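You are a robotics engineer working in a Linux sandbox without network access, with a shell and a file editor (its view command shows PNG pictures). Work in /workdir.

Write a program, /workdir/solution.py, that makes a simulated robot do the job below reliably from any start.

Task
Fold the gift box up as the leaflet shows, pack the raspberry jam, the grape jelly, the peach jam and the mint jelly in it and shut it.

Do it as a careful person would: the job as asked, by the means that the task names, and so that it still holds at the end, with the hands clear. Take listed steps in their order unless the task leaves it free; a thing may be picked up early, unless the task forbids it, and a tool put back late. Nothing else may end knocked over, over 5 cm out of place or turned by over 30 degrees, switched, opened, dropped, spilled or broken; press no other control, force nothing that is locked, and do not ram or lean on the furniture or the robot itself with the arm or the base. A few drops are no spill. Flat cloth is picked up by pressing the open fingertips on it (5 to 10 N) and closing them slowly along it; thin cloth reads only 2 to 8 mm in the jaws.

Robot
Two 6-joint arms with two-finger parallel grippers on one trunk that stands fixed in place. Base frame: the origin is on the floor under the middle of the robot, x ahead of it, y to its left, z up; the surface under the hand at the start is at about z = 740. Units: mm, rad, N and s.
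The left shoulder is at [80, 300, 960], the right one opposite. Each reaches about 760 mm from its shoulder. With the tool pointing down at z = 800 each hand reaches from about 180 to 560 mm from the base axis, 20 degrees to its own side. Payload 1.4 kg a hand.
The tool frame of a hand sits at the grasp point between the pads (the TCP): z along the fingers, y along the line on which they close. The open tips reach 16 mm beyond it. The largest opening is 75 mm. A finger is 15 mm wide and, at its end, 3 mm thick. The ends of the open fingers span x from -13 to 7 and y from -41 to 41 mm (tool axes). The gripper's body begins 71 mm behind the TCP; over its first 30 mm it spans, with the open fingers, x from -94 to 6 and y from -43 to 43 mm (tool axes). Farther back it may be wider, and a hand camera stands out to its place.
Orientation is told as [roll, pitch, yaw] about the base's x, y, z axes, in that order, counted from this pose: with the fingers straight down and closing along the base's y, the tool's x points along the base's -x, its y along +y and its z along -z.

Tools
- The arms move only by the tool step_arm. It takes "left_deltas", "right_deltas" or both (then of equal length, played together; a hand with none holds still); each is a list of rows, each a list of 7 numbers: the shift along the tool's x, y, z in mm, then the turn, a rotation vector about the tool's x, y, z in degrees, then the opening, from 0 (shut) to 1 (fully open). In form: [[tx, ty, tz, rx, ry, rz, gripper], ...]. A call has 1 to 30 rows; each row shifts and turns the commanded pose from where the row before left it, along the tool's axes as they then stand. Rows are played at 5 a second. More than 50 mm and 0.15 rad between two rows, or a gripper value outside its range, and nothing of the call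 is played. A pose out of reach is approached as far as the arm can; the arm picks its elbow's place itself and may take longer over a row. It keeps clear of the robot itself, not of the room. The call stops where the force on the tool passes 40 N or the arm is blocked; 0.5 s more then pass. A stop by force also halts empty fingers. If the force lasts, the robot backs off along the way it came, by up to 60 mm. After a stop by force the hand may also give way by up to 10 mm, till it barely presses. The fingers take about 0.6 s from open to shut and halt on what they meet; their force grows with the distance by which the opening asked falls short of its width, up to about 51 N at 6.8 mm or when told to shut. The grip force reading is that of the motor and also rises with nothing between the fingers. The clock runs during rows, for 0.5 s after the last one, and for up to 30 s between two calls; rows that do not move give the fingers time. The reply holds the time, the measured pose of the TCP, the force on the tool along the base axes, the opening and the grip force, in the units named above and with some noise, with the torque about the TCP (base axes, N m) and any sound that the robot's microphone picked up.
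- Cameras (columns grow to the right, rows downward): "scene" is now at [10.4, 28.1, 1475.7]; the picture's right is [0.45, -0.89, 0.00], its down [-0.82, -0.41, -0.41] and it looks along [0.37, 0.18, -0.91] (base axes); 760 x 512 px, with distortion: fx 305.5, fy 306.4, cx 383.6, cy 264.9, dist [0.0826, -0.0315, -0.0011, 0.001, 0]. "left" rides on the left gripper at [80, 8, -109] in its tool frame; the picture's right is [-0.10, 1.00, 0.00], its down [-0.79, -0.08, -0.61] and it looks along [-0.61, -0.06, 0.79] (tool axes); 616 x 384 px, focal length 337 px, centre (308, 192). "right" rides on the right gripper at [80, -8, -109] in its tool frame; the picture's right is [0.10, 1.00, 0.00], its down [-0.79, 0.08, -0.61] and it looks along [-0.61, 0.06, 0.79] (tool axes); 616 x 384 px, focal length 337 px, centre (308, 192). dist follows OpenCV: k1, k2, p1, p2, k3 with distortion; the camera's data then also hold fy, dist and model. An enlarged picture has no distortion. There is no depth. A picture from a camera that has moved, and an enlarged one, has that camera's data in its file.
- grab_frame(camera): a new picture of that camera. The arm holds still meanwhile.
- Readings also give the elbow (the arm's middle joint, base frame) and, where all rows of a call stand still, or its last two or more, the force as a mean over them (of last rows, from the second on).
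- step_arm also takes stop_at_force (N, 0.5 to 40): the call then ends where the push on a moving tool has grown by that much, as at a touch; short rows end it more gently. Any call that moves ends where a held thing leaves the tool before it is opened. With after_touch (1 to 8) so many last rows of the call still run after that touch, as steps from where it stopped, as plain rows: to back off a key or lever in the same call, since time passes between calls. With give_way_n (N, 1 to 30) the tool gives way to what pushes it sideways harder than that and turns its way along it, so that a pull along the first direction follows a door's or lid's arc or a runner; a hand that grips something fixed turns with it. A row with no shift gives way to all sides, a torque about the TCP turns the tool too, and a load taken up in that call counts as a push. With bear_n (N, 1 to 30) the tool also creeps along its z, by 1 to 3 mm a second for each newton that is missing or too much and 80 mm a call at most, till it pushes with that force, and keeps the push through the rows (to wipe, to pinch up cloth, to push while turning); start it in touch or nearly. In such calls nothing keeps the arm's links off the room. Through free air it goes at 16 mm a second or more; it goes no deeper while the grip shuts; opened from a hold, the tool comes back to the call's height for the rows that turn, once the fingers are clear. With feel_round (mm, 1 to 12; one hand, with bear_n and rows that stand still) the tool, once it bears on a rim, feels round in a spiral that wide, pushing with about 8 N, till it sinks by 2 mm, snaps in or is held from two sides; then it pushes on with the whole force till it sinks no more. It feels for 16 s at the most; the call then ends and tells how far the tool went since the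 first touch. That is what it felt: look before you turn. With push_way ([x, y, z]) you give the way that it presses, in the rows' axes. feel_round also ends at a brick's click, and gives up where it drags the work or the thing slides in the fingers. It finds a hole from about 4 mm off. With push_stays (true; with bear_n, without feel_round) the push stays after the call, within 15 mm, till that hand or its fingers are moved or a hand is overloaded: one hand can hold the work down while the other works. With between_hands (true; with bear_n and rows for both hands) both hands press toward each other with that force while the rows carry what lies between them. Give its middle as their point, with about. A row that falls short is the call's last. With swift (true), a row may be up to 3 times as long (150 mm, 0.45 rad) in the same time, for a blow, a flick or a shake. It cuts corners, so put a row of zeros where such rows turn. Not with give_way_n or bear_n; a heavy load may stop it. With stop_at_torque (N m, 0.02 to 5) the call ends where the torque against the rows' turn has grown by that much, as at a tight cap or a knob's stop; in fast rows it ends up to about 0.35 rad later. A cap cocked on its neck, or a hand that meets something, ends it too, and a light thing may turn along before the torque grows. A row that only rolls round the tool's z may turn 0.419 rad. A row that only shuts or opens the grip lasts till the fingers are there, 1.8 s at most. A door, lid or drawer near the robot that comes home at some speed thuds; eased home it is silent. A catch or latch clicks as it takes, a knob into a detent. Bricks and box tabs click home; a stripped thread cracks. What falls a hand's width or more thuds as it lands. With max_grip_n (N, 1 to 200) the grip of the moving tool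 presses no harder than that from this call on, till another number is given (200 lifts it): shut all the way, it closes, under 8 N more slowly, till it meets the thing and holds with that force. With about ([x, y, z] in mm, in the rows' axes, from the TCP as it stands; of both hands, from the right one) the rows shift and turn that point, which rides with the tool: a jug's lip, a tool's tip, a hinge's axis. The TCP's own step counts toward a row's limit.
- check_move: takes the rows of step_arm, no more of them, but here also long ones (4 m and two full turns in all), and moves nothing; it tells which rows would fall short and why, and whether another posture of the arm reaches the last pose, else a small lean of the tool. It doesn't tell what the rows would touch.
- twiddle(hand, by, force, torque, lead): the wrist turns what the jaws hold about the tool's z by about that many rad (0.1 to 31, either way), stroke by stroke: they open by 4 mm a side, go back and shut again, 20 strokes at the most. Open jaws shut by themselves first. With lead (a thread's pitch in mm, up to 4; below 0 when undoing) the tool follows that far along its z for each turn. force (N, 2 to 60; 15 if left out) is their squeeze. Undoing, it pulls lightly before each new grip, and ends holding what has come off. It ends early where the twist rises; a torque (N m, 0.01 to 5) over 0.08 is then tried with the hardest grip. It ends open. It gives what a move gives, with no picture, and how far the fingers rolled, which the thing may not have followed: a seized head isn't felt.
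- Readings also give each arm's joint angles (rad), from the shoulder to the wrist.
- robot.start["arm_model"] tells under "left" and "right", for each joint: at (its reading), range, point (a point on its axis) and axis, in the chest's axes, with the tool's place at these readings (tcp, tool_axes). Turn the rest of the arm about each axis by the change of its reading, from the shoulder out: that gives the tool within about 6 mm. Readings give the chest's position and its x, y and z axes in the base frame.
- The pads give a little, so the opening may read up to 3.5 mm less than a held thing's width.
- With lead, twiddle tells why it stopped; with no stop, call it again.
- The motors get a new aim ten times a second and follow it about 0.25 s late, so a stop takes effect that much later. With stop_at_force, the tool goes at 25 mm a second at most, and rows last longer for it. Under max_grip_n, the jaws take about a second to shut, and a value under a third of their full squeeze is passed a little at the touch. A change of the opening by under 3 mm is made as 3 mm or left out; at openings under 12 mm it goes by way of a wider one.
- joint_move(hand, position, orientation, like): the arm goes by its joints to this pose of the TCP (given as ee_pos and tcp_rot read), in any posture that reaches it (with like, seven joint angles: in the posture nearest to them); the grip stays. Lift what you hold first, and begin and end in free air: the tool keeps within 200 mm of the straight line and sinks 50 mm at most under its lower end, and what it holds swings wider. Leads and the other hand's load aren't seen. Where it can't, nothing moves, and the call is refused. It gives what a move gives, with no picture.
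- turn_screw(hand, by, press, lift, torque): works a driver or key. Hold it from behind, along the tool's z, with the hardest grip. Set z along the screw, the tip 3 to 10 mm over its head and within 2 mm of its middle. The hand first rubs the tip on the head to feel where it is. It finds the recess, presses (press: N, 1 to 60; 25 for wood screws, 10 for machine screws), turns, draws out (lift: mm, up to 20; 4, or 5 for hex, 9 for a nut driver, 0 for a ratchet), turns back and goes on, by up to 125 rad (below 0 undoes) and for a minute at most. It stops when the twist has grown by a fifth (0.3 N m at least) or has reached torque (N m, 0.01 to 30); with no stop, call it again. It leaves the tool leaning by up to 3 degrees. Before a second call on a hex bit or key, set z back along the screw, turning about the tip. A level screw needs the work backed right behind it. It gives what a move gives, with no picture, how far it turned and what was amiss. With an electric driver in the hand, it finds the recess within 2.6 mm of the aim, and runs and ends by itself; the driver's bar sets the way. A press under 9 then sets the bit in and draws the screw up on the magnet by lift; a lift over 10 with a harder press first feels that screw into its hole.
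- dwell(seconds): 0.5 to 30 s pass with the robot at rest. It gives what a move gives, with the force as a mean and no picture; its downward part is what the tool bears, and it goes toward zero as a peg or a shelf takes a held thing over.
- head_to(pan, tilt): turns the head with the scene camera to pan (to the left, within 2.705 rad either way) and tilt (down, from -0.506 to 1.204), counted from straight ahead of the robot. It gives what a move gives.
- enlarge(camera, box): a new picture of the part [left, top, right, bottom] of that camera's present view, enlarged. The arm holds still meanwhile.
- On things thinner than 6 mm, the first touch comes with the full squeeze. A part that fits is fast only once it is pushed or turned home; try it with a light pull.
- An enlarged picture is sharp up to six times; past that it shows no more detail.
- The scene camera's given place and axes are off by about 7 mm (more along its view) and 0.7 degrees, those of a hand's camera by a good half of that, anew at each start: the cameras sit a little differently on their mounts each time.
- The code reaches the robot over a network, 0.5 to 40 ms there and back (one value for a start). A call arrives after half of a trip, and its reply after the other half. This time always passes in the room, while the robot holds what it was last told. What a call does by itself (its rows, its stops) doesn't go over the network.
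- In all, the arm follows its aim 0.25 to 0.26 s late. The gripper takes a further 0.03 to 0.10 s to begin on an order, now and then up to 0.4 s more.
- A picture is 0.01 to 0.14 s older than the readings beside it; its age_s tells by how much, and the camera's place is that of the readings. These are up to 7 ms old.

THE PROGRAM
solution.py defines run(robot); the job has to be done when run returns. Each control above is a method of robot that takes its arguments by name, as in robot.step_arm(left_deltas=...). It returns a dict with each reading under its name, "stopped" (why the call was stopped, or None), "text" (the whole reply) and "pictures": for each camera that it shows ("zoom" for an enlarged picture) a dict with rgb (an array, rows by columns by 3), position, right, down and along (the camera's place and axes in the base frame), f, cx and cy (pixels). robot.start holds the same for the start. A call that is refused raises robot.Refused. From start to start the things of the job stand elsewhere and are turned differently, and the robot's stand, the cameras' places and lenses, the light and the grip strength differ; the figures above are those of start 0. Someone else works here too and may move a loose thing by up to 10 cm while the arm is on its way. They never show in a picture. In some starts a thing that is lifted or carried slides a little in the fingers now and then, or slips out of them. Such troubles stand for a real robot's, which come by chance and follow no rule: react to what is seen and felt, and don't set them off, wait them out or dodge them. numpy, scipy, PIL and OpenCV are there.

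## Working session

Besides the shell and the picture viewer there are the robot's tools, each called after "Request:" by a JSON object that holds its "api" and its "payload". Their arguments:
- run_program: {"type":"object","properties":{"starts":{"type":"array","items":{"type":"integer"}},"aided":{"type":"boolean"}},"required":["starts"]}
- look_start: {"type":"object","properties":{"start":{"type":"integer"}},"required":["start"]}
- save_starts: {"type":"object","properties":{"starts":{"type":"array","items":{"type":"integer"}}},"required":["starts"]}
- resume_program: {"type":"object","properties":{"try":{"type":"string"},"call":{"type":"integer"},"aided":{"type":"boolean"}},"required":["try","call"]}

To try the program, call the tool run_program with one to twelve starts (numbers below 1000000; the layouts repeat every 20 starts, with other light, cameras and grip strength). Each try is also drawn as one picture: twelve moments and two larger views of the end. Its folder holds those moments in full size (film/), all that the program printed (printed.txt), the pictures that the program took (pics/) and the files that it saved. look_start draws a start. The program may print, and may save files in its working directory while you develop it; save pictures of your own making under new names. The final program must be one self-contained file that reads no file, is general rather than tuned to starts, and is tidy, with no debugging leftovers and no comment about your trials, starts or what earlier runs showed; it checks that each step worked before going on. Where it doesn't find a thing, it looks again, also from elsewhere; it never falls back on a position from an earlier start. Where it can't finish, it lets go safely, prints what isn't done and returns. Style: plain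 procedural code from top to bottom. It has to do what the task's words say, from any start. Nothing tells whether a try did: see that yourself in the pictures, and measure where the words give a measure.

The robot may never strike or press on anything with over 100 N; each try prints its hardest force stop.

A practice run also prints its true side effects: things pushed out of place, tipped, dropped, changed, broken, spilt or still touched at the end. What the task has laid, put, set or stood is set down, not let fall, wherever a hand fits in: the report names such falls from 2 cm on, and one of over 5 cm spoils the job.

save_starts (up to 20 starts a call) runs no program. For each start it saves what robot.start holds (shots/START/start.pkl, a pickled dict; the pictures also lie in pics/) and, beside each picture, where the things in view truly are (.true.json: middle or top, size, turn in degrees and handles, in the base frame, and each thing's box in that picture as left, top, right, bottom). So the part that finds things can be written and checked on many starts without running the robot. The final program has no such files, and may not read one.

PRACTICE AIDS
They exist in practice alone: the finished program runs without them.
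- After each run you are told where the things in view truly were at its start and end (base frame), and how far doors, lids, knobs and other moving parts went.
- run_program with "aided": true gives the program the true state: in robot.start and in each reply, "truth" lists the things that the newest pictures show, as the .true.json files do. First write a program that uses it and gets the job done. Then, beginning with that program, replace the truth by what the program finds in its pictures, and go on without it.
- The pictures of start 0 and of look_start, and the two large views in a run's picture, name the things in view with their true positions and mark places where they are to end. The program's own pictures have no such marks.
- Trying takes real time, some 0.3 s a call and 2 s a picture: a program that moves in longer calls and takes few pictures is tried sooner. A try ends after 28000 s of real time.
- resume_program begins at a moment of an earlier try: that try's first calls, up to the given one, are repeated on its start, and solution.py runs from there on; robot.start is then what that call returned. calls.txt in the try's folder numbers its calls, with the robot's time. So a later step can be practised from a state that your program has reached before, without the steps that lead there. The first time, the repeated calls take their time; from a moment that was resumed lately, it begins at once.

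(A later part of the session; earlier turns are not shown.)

```bash
cd /workdir && ls && wc -l dev/*.py && cat dev/c_3fold.py
```

```text
b.sh
dev
dev_old
drop.sh
f.sh
k.sh
l.sh
m.sh
pics
r.sh
runs
shots
solution.py
start0
   373 dev/a_core.py
   314 dev/b_vision.py
   160 dev/b_wthings.py
    65 dev/c_0box.py
   155 dev/c_0look.py
   139 dev/c_1way.py
   266 dev/c_2jars.py
   390 dev/c_3fold.py
   133 dev/c_5lid.py
   145 dev/c_7main.py
    63 dev/calfit.py
    35 dev/calmodel.py
   108 dev/d_dev.py
    48 dev/dry.py
     4 dev/ed.py
    33 dev/final.py
    18 dev/geo.py
    61 dev/lib0.py
    22 dev/lidview.py
    26 dev/lookall.py
    19 dev/looktest.py
     9 dev/lytest.py
    10 dev/mont.py
    73 dev/off.py
    15 dev/rect.py
    25 dev/rect2.py
    10 dev/showims.py
    18 dev/sighttest.py
     3 dev/x.py
    34 dev/x_cal.py
    34 dev/x_drop.py
    34 dev/x_front.py
    28 dev/x_hand.py
    32 dev/x_lay.py
    35 dev/x_now.py
  2937 total


# ---------------------------------------------------------------- folding the walls

def standing_goal():
    """Where the box is to stand once it has walls: between the arms, by their own reckoning."""
    spot = pose(DOWN, [400, 0, TABLE + 50])
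    x, y, _ = 2 * spot[:3, 3] - np.mean([chain(S.arms[hand], reach(hand, spot)[0])[0][:3, 3] for hand in HANDS], axis=0)
    return flat_pose(x, y, 0)


def pad_end(finger, gap, x=0.0):
    """The end of the pad of the finger on the tool's +y (1) or -y (-1) side."""
    return np.array([x, finger * gap / 2, TIP_Z])


def round_crease(name, angle, reach, off, y):
    """A point so far from the front or back wall's crease and so far off its outer face, with the wall at that angle."""
    way = np.sign(PANELS[name].point[0])
    return carry(panel_frames({name: angle})[name], [way * (41.5 + reach), y, -off])


def follow(hand, stations, most=20.0, pace=12.0):
    """Push through stations, asking at each for as much more as the hand trails, till the force has grown by the most."""
    before = felt(hand)
    for station in stations:
        station.bias = trail(hand)
        go(hand, station, pace=pace)
        st(hand, " f", station.point)
        if np.linalg.norm(felt(other(hand))) > 30: st(other(hand), " holder")  # dev
        if np.linalg.norm(felt(hand) - before) > most:
            log("FOLLOW ENDED")
            return


def press_down(hand, frame, force, gap=FULL_GAP):
    """From above, set the fingertips on the card and press it to the table, making up for what the force falls short."""
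    go(hand, to(raised(frame, 7), gap), to(raised(frame, -2), pace=4), to(frame, push=[0, 0, -0.7 * force]))
    st(hand, "touch")
    go(hand, to(frame, push=[0, 0, np.clip(felt(hand)[2], 0.3 * force, force) - 1.7 * force]))
    st(hand, "press")


def lift_off(hand, height=90):
    here = tool_now(hand, True)
    go(hand, here, to(raised(here, 15), pace=10), raised(here, height))


def room_astride(box):
    """How far from the trunk the hands are when they stand astride the flat front wall of a blank that lies there."""
    move = box @ inverse(S.box)
    return min(trunk_room(hand, reach(hand, move @ astride(hand, -2, FULL_GAP).frame)[0]) for hand in HANDS)


def flat_goal():
    """Where the blank is to be folded: straight ahead, clear of the trunk and, if there is room, of the leaflet."""
    nearest = 320 - room_astride(flat_pose(320, 0, 0))
    foot = S.leaflet[np.abs(S.leaflet[:, 1]) < 100, 0].min(initial=1000)
    return flat_pose(np.clip(foot - 253, nearest + 14, nearest + 30), standing_goal()[1, 3], 0)


def drag_blank(goal):
    """Press the blank with the fingertips of both hands and slide it. They go a fifth farther, since they slip on it."""
    move = between(S.box, goal, 1.2) @ inverse(S.box)

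    def drag_grip(hand):
        side = SIDE[hand]
        grips = [at(tool_axes(-25 * side), (x, y * side, CARD)) for x, y in ((20, 140), (75, 125), (-5, 175), (-5, 232))]
        return max(grips, key=lambda grip: min(0.25, *(reach(hand, raised(frame, height))[1]
                                                       for height in (0, 55) for frame in (grip, move @ grip))))

    grips = {hand: drag_grip(hand) for hand in HANDS}
    fly({hand: raised(grips[hand], 50) for hand in HANDS}, 30)
    both(lambda hand: [raised(grips[hand], 7), to(raised(grips[hand], -2), pace=4), to(grips[hand], push=[0, 0, -7])])
    for hand in HANDS: st(hand, "drag")  # dev
    ends = {hand: move @ grips[hand] for hand in HANDS}
    both(lambda hand: [to(ends[hand], push=[0, 0, -7])], pace=12)
    for _ in range(3):
        both(lambda hand: [to(raised(ends[hand], tool_now(hand)[2, 3] - ends[hand][2, 3]), bias=trail(hand))])
    S.box = goal
    for hand in HANDS: st(hand, "dragged")  # dev
    here = {hand: tool_now(hand, True) for hand in HANDS}
    both(lambda hand: [here[hand], to(raised(here[hand], 15), pace=8), raised(here[hand], 60)])


PRISE_TILT = 38


def astride(hand, tilt, gap, x=-36.0, z=CARD, force=0, share=1.0, asked=None, lean=14):
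    """A station with one fingertip on the floor just behind the front crease and the other toward the wall's edge."""
    side = SIDE[hand]
    frame = at(rot_y(tilt) @ tool_axes(-90 * side, -lean * side), (x, 110 * side, z), pad_end(side, gap, 6))
    return to(frame, gap if asked is None else asked, [0, 0, -force], pad_end(side * share, gap, 6))


def gap_over_wall(angle, tilt, x):
    """The gap at which the outer finger of a hand astride the front wall holds it at that angle."""
    point = round_crease("front", angle, 64.7, 0, 0) - [x, 0, CARD]
    return -point @ rot_y(tilt)[:, 0]


def prise_front_wall():
    """Both hands pinch the front wall from its edge to the floor and tilt, which lifts the edge."""
    both(lambda hand: [astride(hand, -2, FULL_GAP, z=12), astride(hand, -2, FULL_GAP, z=8)], max_grip_n=200)
    both(lambda hand: [astride(hand, -2, FULL_GAP, z=0)], pace=4)
    both(lambda hand: [astride(hand, -2, FULL_GAP, force=18, share=0.4)])
    width = gap_over_wall(S.angles.get("front", 0), -2, -36)
    both(lambda hand: [astride(hand, -2, width, force=18, share=0.4, asked=0)], max_grip_n=12)
    held = {hand: gap_now(hand) for hand in HANDS}
    for hand in HANDS: st(hand, "grip", pad_end(SIDE[hand], held[hand], 6))  # dev
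    if min(held.values()) < 30:
        raise Trouble("a finger missed the front wall's edge")
    for tilt, squeeze in ((8, 3.2), (16, 3.2), (28, 6.3), (PRISE_TILT, 6.3)):
        for hand in HANDS:
            S.arms[hand].gap = held[hand] - squeeze
        both(lambda hand: [astride(hand, tilt, held[hand] - squeeze + 3, -36 - 0.3 * (squeeze - 3), force=18,
                                   asked=held[hand] - squeeze)], 12, 4, max_grip_n=200)
        st("left", "tilt %d" % tilt, pad_end(1, gap_now("left"), 6))


def leave_edge(hand):
    """Stations that ease the push before the fingers open, since that drives the lower one into the floor."""
    arm = S.arms[hand]
    return [to(bias=0.3 * arm.bias), to(bias=0.3 * arm.bias), astride(hand, PRISE_TILT, 65, -38, force=6, asked=FULL_GAP),
            astride(hand, PRISE_TILT, FULL_GAP, z=8)]


def wall_station(hand, angle, tilt, force=14):
    """A hand astride the front wall holds it at that angle."""
    return astride(hand, tilt, gap_over_wall(angle, tilt, -31), -31, force=force, lean=14 + 0.36 * tilt)


def overbend_front_wall():
    """Turn the wall well past upright, since it springs back; as far as the arms go and the hands don't jam."""
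    steps = []
    for step in ((85, 8), (100, 16), (115, 28), (128, 38), (138, 46)):
        if steps and min(reach(hand, wall_station(hand, *step).frame)[1] for hand in HANDS) < 0.03:
            break
        steps.append(step)
        both(lambda hand: [wall_station(hand, *step)], 12, 4)
        for hand in HANDS: st(hand, "over", pad_end(SIDE[hand], gap_now(hand), 6))  # dev
        if len(steps) > 3 and max(np.linalg.norm(felt(hand)[:2]) for hand in HANDS) > 12:
            break
    both(lambda hand: [wall_station(hand, *steps[-1], 4)])
    wait(3.5)
    both(lambda hand: [wall_station(hand, *step, 4) for step in steps[-2:0:-1]]
         + [astride(hand, 4, 34, -30, 7), astride(hand, 0, 45, -28, 14), astride(hand, 0, 45, -28, 90)], 20, 5)


def fold_front_wall():
    """Prise the front wall up. Once it starts from high enough, take it astride hand over hand and fold it."""
    angle = S.angles.get("front", 0)
    fly({hand: astride(hand, -2, FULL_GAP, z=60).frame for hand in HANDS}, FULL_GAP)
    snap("astride", (60, 60), (-60, 0))
    if angle < 52:
        prise_front_wall()
    if angle < 17:
        wait(2)
        both(lambda hand: leave_edge(hand) + [astride(hand, 15, FULL_GAP, z=70)])
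        S.angles["front"] = angle + 18
        return
    for hand, end, tilt in (("right", 68, 15), ("left", 75, 0)):
        if angle < 52:
            go(hand, *leave_edge(hand))
        go(hand, astride(hand, 0, FULL_GAP, z=8), astride(hand, 0, FULL_GAP, -31, force=14))
        go(hand, *[wall_station(hand, end * share, tilt * (2 * share - 1)) for share in (0.5, 0.75, 1)], max_grip_n=200)
        st(hand, "deep", pad_end(SIDE[hand], gap_now(hand), 6))
    overbend_front_wall()
    S.angles["front"] = 77


def front_grip(hand, y, lean=0, tilt=0):
    """The pose that holds the standing front wall by its faces, the fingers along it but for the tilt."""
    angle = S.angles["front"]
    axes = rot_y(angle - 90 + tilt) @ tool_axes(-90 * SIDE[hand], -lean * SIDE[hand])
    return at(axes, round_crease("front", angle, 30, -CARD / 2, y), (0, 0, 0))


def take_hold(hand, grip):
    fly({hand: backed(grip, 75)}, 30)
    go(hand, to(grip, pace=15), to(gap=0), max_grip_n=200)
    st(hand, "grip")
    return grip


def tipped(grip, hand, tilt):
    """The grip with the box tipped about that hand's end, which lifts the other end."""
    edge = np.array([0, 150 * SIDE[hand], 0])
    return S.box @ pose(place=edge) @ pose(rot_x(-tilt * SIDE[hand])) @ pose(place=-edge) @ inverse(S.box) @ grip


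def leave_front_wall(hand, grip):
    go(hand, to(grip, pace=8), to(gap=30), backed(grip, 70), max_grip_n=200)


def hold_floor(hand, y):
    axes = tool_axes(0, 0, 28)
    fly({hand: at(axes, (-5, y, 90))}, FULL_GAP)
    press_down(hand, at(axes, (10, y, CARD)), 14)


def back_station(angle, lean, y):
    """The shut fingertips behind the tuck flap, with back wall, lid and flap raised as one."""
    lean_x, length = np.interp(angle, [75, 130], [15, -15]), np.interp(angle, [100, 135], [165, 135])
    return to(at(tool_axes(0, lean, lean_x), round_crease("back", angle, length, 2, y)))


# The fingertips' way round the back wall's crease: the wall's angle, their lean toward the middle, and their y.
BACK_PATH = [(12, 68, -82), (22, 80, -80), (35, 82, -74), (45, 82, -72), (60, 80, -70), (74, 75, -68), (90, 62, -56),
             (105, 52, -42), (120, 50, -28), (132, 50, -20), (142, 50, -20), (142, 50, -20)]


def start_back_wall(hand, holder):
    """The holder tips the blank so that the other hand gets under it. That one raises it a first time and stays behind it.

    The slanting fingers wedge the blank aside, so its place is moved along.
    """
    axes = tool_axes(0, 52, 26)
    fly({hand: at(axes, (205, -135, 60))}, 0)
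    grip = take_hold(holder, front_grip(holder, 50))
    go(holder, to(tipped(grip, holder, 8), pace=6))
    go(hand, at(axes, (207, -130, 5)), to(at(axes, (207, -82, 4)), pace=10))
    st(hand, "under")
    leave_front_wall(holder, grip)
    S.box = S.box @ pose(rot_z(1), (0, 4, 0))
    hold_floor(holder, -10)
    follow(hand, [back_station(*step) for step in BACK_PATH[:5] + [(70, 77, -72)]], pace=15)
    snap("up")
    S.box = S.box @ pose(rot_z(3), (0, 8, 0))
    go(hand, back_station(50, 82, -72), back_station(30, 82, -72))
    lift_off(holder)
    S.angles["back"] = 35


def fold_back_wall():
    """Turn the back wall well past upright, with the blank held down by its side flap, out of the lid's way."""
    hand, holder = "right", "left"
    flat = S.angles.get("back", 0) < 10
    if flat:
        start_back_wall(hand, holder)
    hold = at(tool_axes(0, -15), (10, 238, CARD))
    fly({holder: raised(hold, 90)}, 0)
    go(holder, to(raised(hold, 7), pace=25 if flat else 8))
    press_down(holder, hold, 26, 0)
    behind = 35 if flat else np.clip(S.angles["back"] - 10, 8, 40)
    if not flat:
        lean = np.interp(behind, [12, 22], [68, 80])
        fly({hand: back_station(behind, lean, -170).frame}, 0)
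        go(hand, back_station(behind, lean, -80))
    follow(hand, [back_station(*step) for step in BACK_PATH if step[0] > behind], pace=15)
    snap("over")
    wait(4)
    go(hand, *[back_station(*step) for step in ((125, 50, -28), (105, 52, -45), (85, 60, -60), (64, 60, -80), (64, 60, -200))],
       pace=18)
    lift_off(holder)
    S.angles["back"] = 78


def slide_box(goal):
    """Slide the box by its front wall: near the middle and with straight fingers, if a hand can get there."""
    move = goal @ inverse(S.box)
    grips = [(hand, front_grip(hand, y * SIDE[hand], 0, tilt))
             for tilt in (0, 15, 30) for y in (30, 85) for hand in (HANDS if S.box[1, 3] > 0 else HANDS[::-1])]
    hand, grip = max(grips, key=lambda pair: min(0.06, *(reach(pair[0], frame)[1]
                                                         for frame in (backed(pair[1], 75), pair[1], move @ pair[1]))))
    take_hold(hand, grip)
    go(hand, to(move @ grip, pace=15))
    S.box = goal
    leave_front_wall(hand, move @ grip)


# The fingertips' way round an ear's crease: the ear's angle, lean toward the middle, lean toward the lid, distance off the card.
EAR_PATHS = {
    "front": [(-25, 40, 10, 6), (0, 40, 10, 6), (30, 40, 10, 6), (60, 40, 10, 5), (90, 42, 10, 2), (115, 45, 10, 3),
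              (135, 45, 10, 5), (150, 45, 10, 5), (150, 45, 10, 5)],
    "back": [(-25, 52, 5, 6), (0, 52, 5, 6), (30, 50, 10, 6), (60, 48, 25, 4), (90, 45, 35, 2), (115, 42, 35, 2),
             (135, 40, 35, 2), (150, 40, 35, 2), (150, 40, 35, 2)]}


def ear_station(hand, wall, angle, lean_y, lean_x, off):
    side, name = SIDE[hand], hand + " " + wall + " ear"
    frame = panel_frames({**S.angles, name: angle})[name]
    spot = carry(frame, [np.sign(PANELS[wall].point[0]) * 63.5, side * 148, -off])
    return to(at(tool_axes(0, -side * lean_y, lean_x), spot), 0)


def open_ears(hand):
    return [wall for wall in ("front", "back") if S.angles.get(hand + " " + wall + " ear", 0) < 60]


def fold_ears(hand):
    hold_floor(other(hand), 0)
    for wall in open_ears(hand):
        stations = [ear_station(hand, wall, *step) for step in EAR_PATHS[wall]]
        fly({hand: backed(stations[0].frame, 100)}, 0)
        go(hand, stations[0])
        snap("ear", (70, 70), (0, 120 * SIDE[hand]))
        follow(hand, stations[1:])
        wait(3)
        go(hand, *[station.frame for station in stations[-3:2:-1]], pace=15)
        go(hand, backed(stations[3].frame, 130))
        S.angles[hand + " " + wall + " ear"] = 85
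    lift_off(other(hand))


# The inner fingertip's way over a side wall: x, y, z, lean toward the middle, lean toward the lid, gap. It begins
# either under the flat flap or round one that was rolled before.
ROLL_FLAT = [(0, 236, 30, 52, 10, 0), (0, 220, 67, 60, 10, 0), (0, 192, 96, 62, 15, 0), (0, 155, 115, 58, 20, 0),
             (0, 122, 119, 50, 30, 66), (10, 92, 111, 38, 35, 68)]
ROLL_AGAIN = [(0, 160, 84, 50, 25, 72), (0, 138, 90, 50, 25, 72), (5, 114, 97, 48, 30, 72), (10, 86, 97, 38, 35, 70)]
ROLL_DOWN = [(12, 74, 92, 28, 35, 68), (12, 68, 70, 18, 35, 64), (12, 70, 55, 15, 35, 59), (12, 75, 41, 12, 35, 53),
             (12, 84, 27, 8, 35, 43), (12, 93, 18, 3, 35, 33)]


def roll_station(hand, x, y, z, lean_y, lean_x, gap):
    side = SIDE[hand]
    point = pad_end(-side, gap)
    return to(at(tool_axes(0, -side * lean_y, lean_x), (x, side * y, z), point), gap, point=point)


def pinch_side_wall(hand):
    """Pinch the rolled wall and draw its inner half down till the tab clicks into the slot in the floor."""
    def pinch(z, force):
        return to(roll_station(hand, 8, 114, z, 0, 35, 10).frame, 0, [0, 0, -force])

    go(hand, roll_station(hand, 10, 98, 32, 0, 35, 26), roll_station(hand, 8, 106, 36, 0, 35, 18))
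    go(hand, pinch(38, 0), to(), to(), max_grip_n=12)
    for step in ((34, 8), (32, 15), (29, 20), (25, 22), (21, 24), (17, 25)):
        go(hand, pinch(*step))
        tab(hand, "drag")  # dev
        if "click" in S.heard or felt(hand)[2] > 32:
            break
    go(hand, tool_now(hand, True), to(gap=30), max_grip_n=200)
    go(hand, backed(S.arms[hand].aim, 90))


def press_rim(hand):
    """Press on top of a rolled wall, which sends its tab all the way home."""
    spot = at(tool_axes(-90 * SIDE[hand]), (0, 117 * SIDE[hand], 68))
    fly({hand: raised(spot, 45)}, 24)
    go(hand, raised(spot, 9), to(spot, pace=4))
    for force in (14, 21):
        go(hand, to(spot, push=[0, 0, -force]))
        tab(hand, "rim")  # dev
        if "click" in S.heard:
            break
    lift_off(hand, 50)


def roll_side(hand):
    """The other hand holds the box by its front wall; this one raises the side flap and rolls it over the ears.

    To let this hand under a flap that lies flat, the other one tips the box.
    """
    side, holder = SIDE[hand], other(hand)
    flat = S.angles.get(hand + " outer", 0) < 30
    axes = tool_axes(0, -side * 52, 10)
    if flat:
        fly({hand: at(axes, (0, side * 285, 60))}, 0)
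    else:
        fly({hand: roll_station(hand, 0, 200, 130, 50, 25, 72).frame}, 72)
    grip = take_hold(holder, front_grip(holder, -side * 54, 20))
    if flat:
        go(holder, to(tipped(grip, holder, 6), pace=6))
        go(hand, at(axes, (0, side * 280, 5)), to(at(axes, (0, side * 240, 4)), pace=10))
        snap("under", (60, 90), (0, side * 160))
        go(holder, to(grip, pace=6))
    grip = S.box @ panel_frames({"front": 90 - S.angles["front"]})["front"] @ inverse(S.box) @ grip
    go(holder, to(grip, pace=6), to(grip, push=[0, 0, -6], point=(0, 0, 0)))
    st(holder, "hold")
    S.heard = ""
    follow(hand, [roll_station(hand, *step) for step in (ROLL_FLAT if flat else ROLL_AGAIN) + ROLL_DOWN], most=30)
    pinch_side_wall(hand)
    leave_front_wall(holder, grip)
    S.angles.update({"front": 90, hand + " outer": 90, hand + " top": 83, hand + " inner": 97})


def lock_back_wall():
    """Push the back wall upright, which takes its ears all the way into the side walls."""
    hand, holder = "right", "left"
    grip = take_hold(holder, front_grip(holder, 30, 20))
    go(holder, to(grip, push=[0, 0, -6], point=(0, 0, 0)))
    behind = S.angles["back"] - 14
    fly({hand: back_station(behind, 60, -200).frame}, 0)
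    go(hand, back_station(behind, 60, -80))
    snap("behind", (50, 50), (40, 0))
    follow(hand, [back_station(angle, 60, -60) for angle in (70, 78, 84, 88) if angle > behind])
    go(hand, back_station(78, 60, -60), back_station(70, 60, -80), back_station(70, 60, -200))
    leave_front_wall(holder, grip)
    S.angles["back"] = 90
```

```bash
cd /workdir && cat dev/c_7main.py && cat f.sh r.sh b.sh
```

```text
# ---------------------------------------------------------------- the job

def achieve(what, done, action, check, tries=3):
    """Act and look at the result till it is as it should be."""
    for attempt in range(tries + 1):
        if done():
            return
        if attempt == tries:
            raise Trouble("couldn't " + what)
        log("=====", what, attempt)
        try:
            action()
            park(*HANDS)
        except Trouble as reason:
            log("TROUBLE", str(reason)[:120])
            let_go()
        check()
        save_state(what.replace(" ", "_") + str(attempt))


def placed(goal, distance, angle):
    return max(apart(S.box, goal) / np.array([distance, angle])) < 1


def within(name, low, high):
    return low < S.angles.get(name, 0) < high


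def centre_box():
    goal = standing_goal()
    achieve("slide the box into reach", lambda: placed(goal, 13, 4), lambda: slide_box(goal), look)


def make_room():
    calibrate(VIEWS[:5])
    goal = flat_goal()

    def clear_table():
        if S.lying:
            stand_up(goal)
        else:
            for name in jars_in_the_way(goal):
                stand_aside(name, goal)

    find_jars()
    achieve("stand the jars aside", lambda: not (S.lying or jars_in_the_way(goal)), clear_table, find_jars, 7)
    find_blank()
    achieve("slide the blank into reach", lambda: placed(goal, 18, 4.5) and room_astride(S.box) > 6,
            lambda: drag_blank(goal), find_blank, 4)
    calibrate(VIEWS)
    save_state("cal")


def raise_walls():
    achieve("raise the front wall", lambda: within("front", 62, 105), fold_front_wall, lambda: look("front"), 9)
    goal = flat_goal()
    achieve("slide the blank straight", lambda: placed(goal, 18, 4), lambda: slide_box(goal), look)
    achieve("raise the back wall", lambda: within("back", 62, 105), fold_back_wall, lambda: look("back"))


def turn_ears_in():
    for hand in HANDS[::-1]:
        centre_box()
        achieve("turn the " + hand + " ears in", lambda: not open_ears(hand), lambda: fold_ears(hand),
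                lambda: look(hand + " front ear", hand + " back ear"))


def lock_side(hand):
    parts = [hand + " outer", hand + " top", hand + " inner"]

    def stands():
        return within(parts[0], 80, 100)

    def roll_and_press():
        if not stands() or "click" not in S.heard:
            centre_box()
            roll_side(hand)
            look(*parts)
        if stands():
            press_rim(hand)

    S.heard = ""
    achieve("lock the " + hand + " side wall", lambda: stands() and "click" in S.heard, roll_and_press, lambda: look(*parts), 4)


def roll_sides():
    for hand in HANDS[::-1]:
        lock_side(hand)
    S.locked = dict.fromkeys(["front"] + [hand + part for hand in HANDS for part in (" front ear", " outer")], 90)
    centre_box()
    achieve("set the back wall upright", lambda: within("back", 85, 95), lock_back_wall, lambda: look("back"))
    S.locked.update(dict.fromkeys(["back", "left back ear", "right back ear"], 90))


def pack_jars():
    def pack_next():
        name = next(name for name in FLAVOURS if name not in S.packed)
        if S.lying:
            stand_up(S.box)
        elif name in S.jars:
            centre_box()
            pack_jar(name)
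        else:
            take_out(name)

    def check():
        look()
        check_packed()
        find_jars()

    find_jars()
    achieve("pack all the jars", lambda: len(S.packed) == len(FLAVOURS), pack_next, check, 20)


def bend_flaps():
    for hand in HANDS:
        centre_box()
        achieve("bend the " + hand + " wing", lambda: within(hand + " wing", 82, 110), lambda: fold_wing(hand),
                lambda: look(hand + " wing"))
    centre_box()
    achieve("bend the tuck flap", lambda: within("tuck", 40, 110), fold_tuck, lambda: look("tuck"))


def shut_box():
    centre_box()
    achieve("shut the lid", lambda: within("lid", 87, 140) and within("tuck", 78, 130), shut_lid, look_at_lid)


STEPS = [("find the box and the jars", survey), ("make room to work", make_room), ("raise the front and back walls", raise_walls),
         ("turn the ears in", turn_ears_in), ("roll the side walls over", roll_sides), ("pack the jars", pack_jars),
         ("bend the lid's flaps", bend_flaps), ("shut the lid", shut_box)]


def work_through(steps):
    for index, (_, step) in enumerate(steps):
        try:
            step()
        except (Trouble, S.robot.Refused) as reason:
            let_go()
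            print("Stopped:", reason)
            print("Not done:", "; ".join(name for name, _ in steps[index:]))
            return
    print("The box is folded, packed and shut.")
# f.sh run t0 t1 [width] : a stretch of a run's log
grep -v SAVED /workdir/runs/$1/log.txt | awk -v a=$2 -v b=$3 '$1>=a && $1<=b' | cut -c1-${4:-130} | sed 's/  */ /g; s/stopped in row//; s/: the held thing left.*/ slip/'
# r.sh prefix : one-screen digest of a batch
cd /workdir; date +%T
for d in runs/$1_*; do echo "## $d t=$(tail -n 1 $d/log.txt | awk '{print $1}') $(tail -n 2 $d/printed.txt | cut -c1-140 | tr '\n' '|')"
grep -E "===== .* [1-9]$|TROUBLE|STOP|ENDED|tight|MISS" $d/log.txt | grep -vE "STOP.*left the tool|front wall [12]$|all the jars [123]$" | sed 's/  */ /g; s/stopped in row//; s/the force on the tool passed its limit at//; s/(the readings.*//; s/out of reach, approached as far as the arm can//; s/=====/again:/; s/MISS \([a-z]*\).*/MISS \1/' | cut -c1-${2:-110} | awk '{k=$2 $3 $4 $5} k!=p{print} {p=k}' | head -${3:-14}; done
cd /workdir; cat dev/a_core.py $(ls dev/b_*.py) $(ls dev/c_*.py 2>/dev/null) dev/d_dev.py dev/${1:-x}.py > solution.py; python3 -c "import ast;ast.parse(open('solution.py').read())"; date
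```

```bash
cd /workdir && sh f.sh 070_start125 480 560 170; cat dev/a_core.py
```

```text
 480.9 LOOK 395,21,0 true 399,6,-1 front=89 back=64 RO=89(90) RT=83(95) RI=97(85)
 480.9 ===== lock the left side wall 0
 491.1 grip r -43,-48,15 e 2,0,1 F -1,-1,0 g2 RI=85 RT=95 BOX 399,7,0 
 494.1 under TRUTH ([397.0, 4.0, 755.0], -91.0, 5) 
 496.0 hold r -43,-48,15 e 2,-1,2 F 0,-1,7 g2 LI=4 LO=8 LT=4 
 497.3 f l 2,237,29 e -2,-1,1 F 2,1,-2 g0 LI=7 LO=14 LT=8 
 498.8 f l 0,220,66 e 0,0,1 F -2,-1,0 g0 LO=28 
 500.1 f l 0,193,95 e 0,-1,1 F 1,1,-1 g0 LO=49 
 501.5 f l 0,154,117 e 0,1,-2 F 2,1,-1 g0 LFE=87 LO=71 
 502.6 f l 0,122,120 e 0,0,-1 F 1,1,-1 g66 LBE=88 LFE=89 LO=87 
 503.7 f l 8,92,109 e 2,0,2 F -1,0,0 g66 LBE=90 LI=14 LO=90 LT=28 
 504.6 f l 13,74,94 e -1,0,-2 F -1,1,0 g66 LT=53 
 506.1 f l 13,67,72 e -1,1,-2 F -1,0,1 g63 LI=12 LT=77 
 507.5 f l 12,69,55 e 0,1,0 F -1,1,1 g59 LT=95 
 508.8 f l 14,73,44 e -2,2,-3 F 0,0,3 g54 LI=21 LT=100 
 510.0 f l 12,84,27 e 0,0,0 F -1,0,2 g43 LI=42 
 510.7 f l 12,94,18 e 0,-1,0 F -1,0,2 g31 LI=58 
 512.1 STOP  2 (left hand) slip
 515.0 drag tab y 117.03 z 2.65 top 69.8 hand 7,120,34 F -3,0,16 g8.7 N36 
 516.0 drag tab y 117.02 z 2.60 top 70.2 hand 5,121,32 F -2,1,23 g8.7 N36 
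 516.7 drag tab y 117.12 z 2.56 top 70.6 hand 3,122,26 F -4,1,29 g8.7 N36 
 517.8 STOP  1 (left hand): the force on the tool passed its limit at 41 N (the readings are from after the 
 517.8 TROUBLE  1 (left hand): the force on the tool passed its limit at 41 N (the readings are from after the stop); the
 521.0 STOP left hand out of reach, approached as far as the arm can: row 1 (row 1: the arm can't take that pose from this posture; short by 0.0 mm and 0.052 rad)
 530.9 LOOK 392,20,0 true 396,5,0 front=90 back=64 LO=90(90) LT=83(81) LI=97(98) RT=83(95) RI=97(85)
 530.9 ===== set the back wall upright 0
 539.1 grip l -39,26,17 e -3,-1,-1 F 1,-1,0 g2 LI=98 LT=81 BOX 399,5,0 
 544.0 behind TRUTH ([399.0, 5.0, 742.0], -90.0, 0) 
 545.8 f r 105,-67,147 e -4,7,8 F 4,-6,-2 g0 back=77 front=91 BOX 402,11,3 
 546.7 f r 78,-54,168 e 2,-6,-6 F 0,1,0 g0 back=87 
 547.6 f r 66,-59,166 e -4,-1,-1 F 1,0,0 g0 back=89 BOX 400,9,1 
 548.3 f r 62,-63,167 e -11,3,-1 F 7,0,0 g0 BOX 397,6,0 the left forearm leant on something, up to 8 N
 555.5 LOOK 393,21,1 true 397,6,0 back=89 RT=83(94) front=90
 555.5 jars {'r': '261,472', 'g': '499,467', 'p': '361,-424', 'm': '528,-298'} None
 555.5 ===== pack all the jars 0
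 559.5 sight r 261,472 259,475
"""Fold a roll-end gift box, pack four jars in it and shut it.

Frames: "room" is the base frame as the cameras see it; "box" has its origin on the table under the
middle of the box's floor, x toward the lid, y to the left and z up. Lengths are mm, angles degrees
unless they are joint angles or rotation vectors.
"""
import re
from contextlib import suppress
from functools import partial
from types import SimpleNamespace

import cv2
import numpy as np
from scipy.ndimage import map_coordinates
from scipy.optimize import least_squares, linear_sum_assignment
from scipy.spatial import cKDTree
from scipy.spatial.transform import Rotation

HANDS = ("left", "right")
SIDE = {"left": 1, "right": -1}
JOINTS = [0, 1, 3, 4, 5, 6]
TABLE = 740.0
DOWN = np.diag([-1.0, 1.0, -1.0])
FULL_GAP = 75.0
TIP_Z = 16.0
TIP = (0.0, 0.0, TIP_Z)

S = SimpleNamespace()


class Trouble(Exception):
    """A step could not be done."""


# ---------------------------------------------------------------- geometry

def turn(vector):
    vector = np.asarray(vector, float)
    angle = np.linalg.norm(vector)
    if angle < 1e-12:
        return np.eye(3)
    x, y, z = vector / angle
    cross = np.array([[0, -z, y], [z, 0, -x], [-y, x, 0]])
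    return np.eye(3) + np.sin(angle) * cross + (1 - np.cos(angle)) * (cross @ cross)


def rotvec(matrix):
    return Rotation.from_matrix(matrix).as_rotvec()


def rot_x(degrees):
    return turn([np.radians(degrees), 0, 0])


def rot_y(degrees):
    return turn([0, np.radians(degrees), 0])


def rot_z(degrees):
    return turn([0, 0, np.radians(degrees)])


def pose(axes=np.eye(3), place=(0, 0, 0)):
    matrix = np.eye(4)
    matrix[:3, :3] = axes
    matrix[:3, 3] = place
    return matrix


def inverse(frame):
    return pose(frame[:3, :3].T, -frame[:3, :3].T @ frame[:3, 3])


def carry(frame, points):
    return np.asarray(points, float) @ frame[:3, :3].T + frame[:3, 3]


def unit(vector):
    vector = np.asarray(vector, float)
    return vector / np.linalg.norm(vector, axis=-1, keepdims=True)


def nearest_rotation(matrix):
    u, _, v = np.linalg.svd(matrix)
    return u @ v


def flat_pose(x, y, yaw):
    return pose(rot_z(yaw), [x, y, TABLE])


def yaw_of(frame):
    return np.degrees(np.arctan2(frame[1, 0], frame[0, 0]))


def between(first, second, share):
    axes = first[:3, :3] @ turn(share * rotvec(first[:3, :3].T @ second[:3, :3]))
    return pose(axes, first[:3, 3] + share * (second[:3, 3] - first[:3, 3]))


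def apart(first, second):
    """Distance (mm) and turn (degrees) between two poses."""
    return (np.linalg.norm(second[:3, 3] - first[:3, 3]),
            np.degrees(np.linalg.norm(rotvec(first[:3, :3].T @ second[:3, :3]))))


# ---------------------------------------------------------------- arm model

# What an arm's calibration holds: joint offsets, sag per N m, shift and lean of its foot, and the
# turn and shift of its camera on the mount. First the usual value, then the usual spread.
OFFSET, SAG, FOOT, LEAN, EYE_TURN, EYE_SHIFT = (slice(0, 6), slice(6, 12), slice(12, 15), slice(15, 18),
                                                slice(18, 21), slice(21, 24))
USUAL = np.r_[np.zeros(6), 0, 0.04, 0.12, 0.45, 0.45, 0.3, np.zeros(12)]
SPREAD = np.r_[[3.0] * 6, 0.01, 0.05, 0.1, 0.15, 0.15, 0.15, [12.0] * 3, 0.4, 0.6, 0.4, [0.4] * 3, [4.0] * 3]
STIFFNESS = np.array([250.0, 300.0, 300.0, 14.0, 14.0, 10.0])


def load_arm(start, hand):
    model = start["arm_model"][hand]
    chest = np.round(start["chest position"])
    return SimpleNamespace(
        zero=np.array(model["at"])[JOINTS], limits=np.array(model["range"])[JOINTS],
        points=np.array(model["point"])[JOINTS] + chest, axes=unit(np.array(model["axis"])[JOINTS]),
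        tool=pose(nearest_rotation(np.array(model["tool_axes"]).T), np.array(model["tcp"]) + chest),
        fit=USUAL.copy(), eye=None, views=[], tips=[], lens=None, aim=None, sent=None, joints=None, bias=None, gap=FULL_GAP,
        load=None, taken_from=None)


def chain(arm, joints):
    """The tool's pose and each joint's point and axis by the maker's model."""
    axes, place, points, directions = np.eye(3), np.zeros(3), [], []
    for point, axis, angle in zip(arm.points, arm.axes, joints - arm.zero):
        points.append(axes @ point + place)
        directions.append(axes @ axis)
        step = turn(axis * angle)
        place = place + axes @ (point - step @ point)
        axes = axes @ step
    return pose(axes, place) @ arm.tool, np.array(points), np.array(directions)


def weight_torques(arm, joints):
    tool, points, axes = chain(arm, joints)
    middles = np.array([points[0], (points[1] + points[2]) / 2, (points[2] + points[3]) / 2, points[4], points[5],
                        carry(tool, [-35, 0, -90])])
    weights = np.array([0, 1.3, 1.0, 0.45, 0.4, 0.7]) * 9.81e-3
    arms = (weights[None, :, None] * (middles[None] - points[:, None]) * np.triu(np.ones((6, 6)))[..., None]).sum(1)
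    return axes[:, 1] * arms[:, 0] - axes[:, 0] * arms[:, 1]


def foot_pose(arm, fit):
    return pose(turn(np.radians(fit[LEAN])), arm.points[0] + fit[FOOT]) @ pose(place=-arm.points[0])


def joint_error(fit, torques):
    return np.radians(fit[OFFSET] + fit[SAG] * torques)


def true_pose(arm, joints, fit=None, torques=None):
    """Where the tool really is at these joint readings."""
    fit = arm.fit if fit is None else fit
    torques = weight_torques(arm, joints) if torques is None else torques
    return foot_pose(arm, fit) @ chain(arm, joints + joint_error(fit, torques))[0]


def solve(arm, target, joints, limits):
    """Joint angles that put the maker's model at the target, and what is left of the way there."""
    scale = np.array([1, 1, 1, 150, 150, 150.0])
    joints = joints.copy()
    for _ in range(40):
        tool, points, axes = chain(arm, joints)
        miss = np.r_[target[:3, 3] - tool[:3, 3], rotvec(target[:3, :3] @ tool[:3, :3].T)] * scale
        if np.linalg.norm(miss) < 0.03:
            break
        jacobian = np.vstack([np.cross(axes, tool[:3, 3] - points).T, axes.T]) * scale[:, None]
        step = np.linalg.solve(jacobian.T @ jacobian + 4 * np.eye(6), jacobian.T @ miss)
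        joints = np.clip(joints + step * min(1, 0.4 / np.abs(step).max()), limits[:, 0], limits[:, 1])
    return joints, np.linalg.norm(miss)


def joints_for(arm, target, near=None):
    """Joint readings at which the tool really is at the target, and by how much it misses."""
    near = arm.joints if near is None else near
    error = joint_error(arm.fit, weight_torques(arm, near))
    limits = arm.limits + error[:, None] + [0.02, -0.02]
    limits[2, 0] = 0.35
    joints, miss = solve(arm, inverse(foot_pose(arm, arm.fit)) @ target, near + error, limits)
    return joints - joint_error(arm.fit, weight_torques(arm, joints - error)), miss


def read_pose(hand):
    axes = Rotation.from_euler("xyz", S.reply[hand + "_tcp_rot"]).as_matrix() @ DOWN
    return pose(axes, S.reply[hand + "_ee_pos"])


def read_joints(hand):
    arm = S.arms[hand]
    return solve(arm, read_pose(hand), np.array(S.reply[hand + "_joint angles"])[JOINTS], arm.limits + [-1, 1])[0]


def load_torques(arm, joints, force, torque=(0, 0, 0), point=(0, 0, 0)):
    """Joint torques (N m) from a force at a point of the tool and a torque, both along the room's axes."""
    tool, points, axes = chain(arm, joints)
    return np.cross(axes, carry(tool, point) - points) @ force / 1000 + axes @ torque


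def tool_now(hand, loaded=False):
    arm, joints = S.arms[hand], read_joints(hand)
    torques = weight_torques(arm, joints)
    if loaded:
        torques = torques + load_torques(arm, joints, S.reply[hand + "_force"], S.reply[hand + "_wrist_torque"])
    return true_pose(arm, joints, torques=torques)


def strain(hand, target, force, point=TIP):
    """How far to overshoot each joint so that the tool, held at the target by what it touches, pushes with that force."""
    arm = S.arms[hand]
    torques = load_torques(arm, joints_for(arm, target)[0], S.box[:3, :3] @ force, point=point)
    return torques * (1 / STIFFNESS + np.radians(arm.fit[SAG]))


def trail(hand):
    """How far each joint stays behind what it was told."""
    arm = S.arms[hand]
    return arm.joints + arm.bias - read_joints(hand)


def gap_now(hand):
    return S.reply[hand + "_finger_gap"]


def felt(hand):
    """The force on the tool along the box's axes."""
    return S.box[:3, :3].T @ S.reply[hand + "_force"]


def take_stock(hand):
    """Start the commands afresh from where the hand stands."""
    arm = S.arms[hand]
    arm.joints, arm.bias, arm.sent, arm.aim = read_joints(hand), np.zeros(6), read_pose(hand), tool_now(hand)


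# ---------------------------------------------------------------- motion

def note(reply):
    """Keep the newest readings, and all that was said and heard."""
    S.reply = {**S.reply, **reply}
    S.heard += reply["text"]
    return reply


def wait(seconds):
    note(S.robot.dwell(seconds=seconds))


def row_toward(hand, frame, gap, bias):
    """The next row of a hand's command, which keeps just clear of the trunk."""
    arm = S.arms[hand]
    arm.aim, arm.gap, arm.bias = frame, gap, bias
    arm.joints, miss = joints_for(arm, frame)
    asked = np.clip(arm.joints + bias, arm.limits[:, 0] + 0.01, arm.limits[:, 1] - 0.01)
    if miss > 3: log("MISS", hand, miss, arm.joints)  # dev
    if miss > 40:
        raise Trouble("the " + hand + " arm can't reach there")
    step = inverse(arm.sent) @ pose(place=[np.clip(4 - trunk_room(hand, asked), 0, 14), 0, 0]) @ chain(arm, asked)[0]
    shift, spin = step[:3, 3], rotvec(step[:3, :3])
    share = min(1, 49.5 / (np.linalg.norm(shift) + 1e-9), 0.149 / (np.linalg.norm(spin) + 1e-9))
    arm.sent = arm.sent @ pose(turn(share * spin), share * shift)
    return [round(float(value), 4) for value in (*(share * shift), *np.degrees(share * spin), np.clip(gap / FULL_GAP, 0, 1))]


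def send(paths, options):
    """Send one call's rows. Returns why it ended early, or None."""
    states, rows = {hand: [dict(vars(S.arms[hand]))] for hand in paths}, {hand + "_deltas": [] for hand in paths}
    try:
        for hand, path in paths.items():
            for entry in path:
                rows[hand + "_deltas"].append(row_toward(hand, *entry))
                states[hand].append(dict(vars(S.arms[hand])))
        reply = note(S.robot.step_arm(**rows, **options))
    except (Trouble, S.robot.Refused) as reason:
        for hand in paths:
            vars(S.arms[hand]).update(states[hand][0])
        raise Trouble(str(reason))
    short = re.search(r"\w+ hand out of reach.*?row (\d+).*", reply["text"])
    for hand in HANDS:
        halted = reply["stopped"] and (hand in paths or "(" + hand + " hand)" in reply["stopped"])
        if halted or hand + " hand out of reach" in reply["text"]:
            take_stock(hand)
        elif short and hand in paths:
            vars(S.arms[hand]).update(states[hand][int(short.group(1))])
    return reply["stopped"] or (short and short.group())


def play(paths, **options):
    """Play paths {hand: [(pose, gap, bias), ...]}, one entry a row.

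    A call also ends where card slips from between the fingers, where a row falls short, and where a hand that only
    holds the box down is overloaded; then the rest is played. Any other stop is trouble.
    """
    length, first, halts = max(len(path) for path in paths.values()), 0, 0
    paths = {hand: path + path[-1:] * (length - len(path)) for hand, path in paths.items()}
    while first < length:
        holds = {hand: (arm.aim, arm.gap, 0.7 * arm.bias) for hand, arm in S.arms.items() if hand not in paths}
        halt = send({hand: path[first:first + 30] for hand, path in paths.items()}, options)
        if not halt:
            first += 30
            continue
        log("STOP", halt[:200 if "reach" in halt else 110])
        row = re.search(r"row (\d+)", halt)
        holders = [hand for hand in holds if "(" + hand + " hand)" in halt]
        slipped = "left the tool" in halt and not any(S.arms[hand].load for hand in paths)
        halts += not slipped
        if not row or halts > 3 or not (slipped or holders or "out of reach" in halt):
            raise Trouble(halt)
        for hand in holders:
            play({hand: [holds[hand]] * 2})
        first += int(row.group(1)) - ("out of reach" not in halt)


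def to(frame=None, gap=None, push=None, point=TIP, bias=None, pace=None):
    """A station of a path: a pose, a finger gap, and a push (box axes, at a point of the tool) or a joint bias."""
    return SimpleNamespace(frame=frame, gap=gap, push=push, point=point, bias=bias, pace=pace)


def line(hand, stations, pace=25.0, spin=7.0):
    """Rows along straight lines through stations or bare poses."""
    arm = S.arms[hand]
    here, gap, bias, rows = arm.aim, arm.gap, arm.bias, []
    for station in stations:
        station = to(station) if isinstance(station, np.ndarray) else station
        there = here if station.frame is None else station.frame
        new_gap = gap if station.gap is None else station.gap
        new_bias = np.zeros(6) if station.bias is None else station.bias
        if station.push is not None:
            new_bias = new_bias + strain(hand, there, station.push, station.point)
        distance, angle = apart(here, there)
        count = int(np.ceil(max(distance / (station.pace or pace), angle / spin, abs(new_gap - gap) / 25,
                                np.abs(new_bias - bias).max() / 0.05, 1)))
        for share in np.arange(1, count + 1) / count:
            rows.append((between(here, there, share), gap + share * (new_gap - gap), bias + share * (new_bias - bias)))
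        here, gap, bias = there, new_gap, new_bias
    return rows


def other(hand):
    return HANDS[hand == "left"]


def raised(frame, height):
    return pose(place=[0, 0, height]) @ frame


def backed(frame, distance):
    return frame @ pose(place=[0, 0, -distance])


def both(stations, pace=25.0, spin=7.0, **options):
    """Move both hands at once through stations(hand)."""
    play({hand: line(hand, stations(hand), pace, spin) for hand in HANDS}, **options)


def go(hand, *stations, pace=25.0, **options):
    play({hand: line(hand, stations, pace)}, **options)


def begin(robot):
    S.robot, S.reply, S.heard = robot, robot.start, ""
    S.box, S.angles, S.locked = None, {}, {}
    S.jars, S.lying, S.missed, S.packed = {}, None, None, []
    S.leaflet = S.drawings = np.zeros((0, 3))
    S.arms = {hand: load_arm(robot.start, hand) for hand in HANDS}
    for hand in HANDS:
        take_stock(hand)
```

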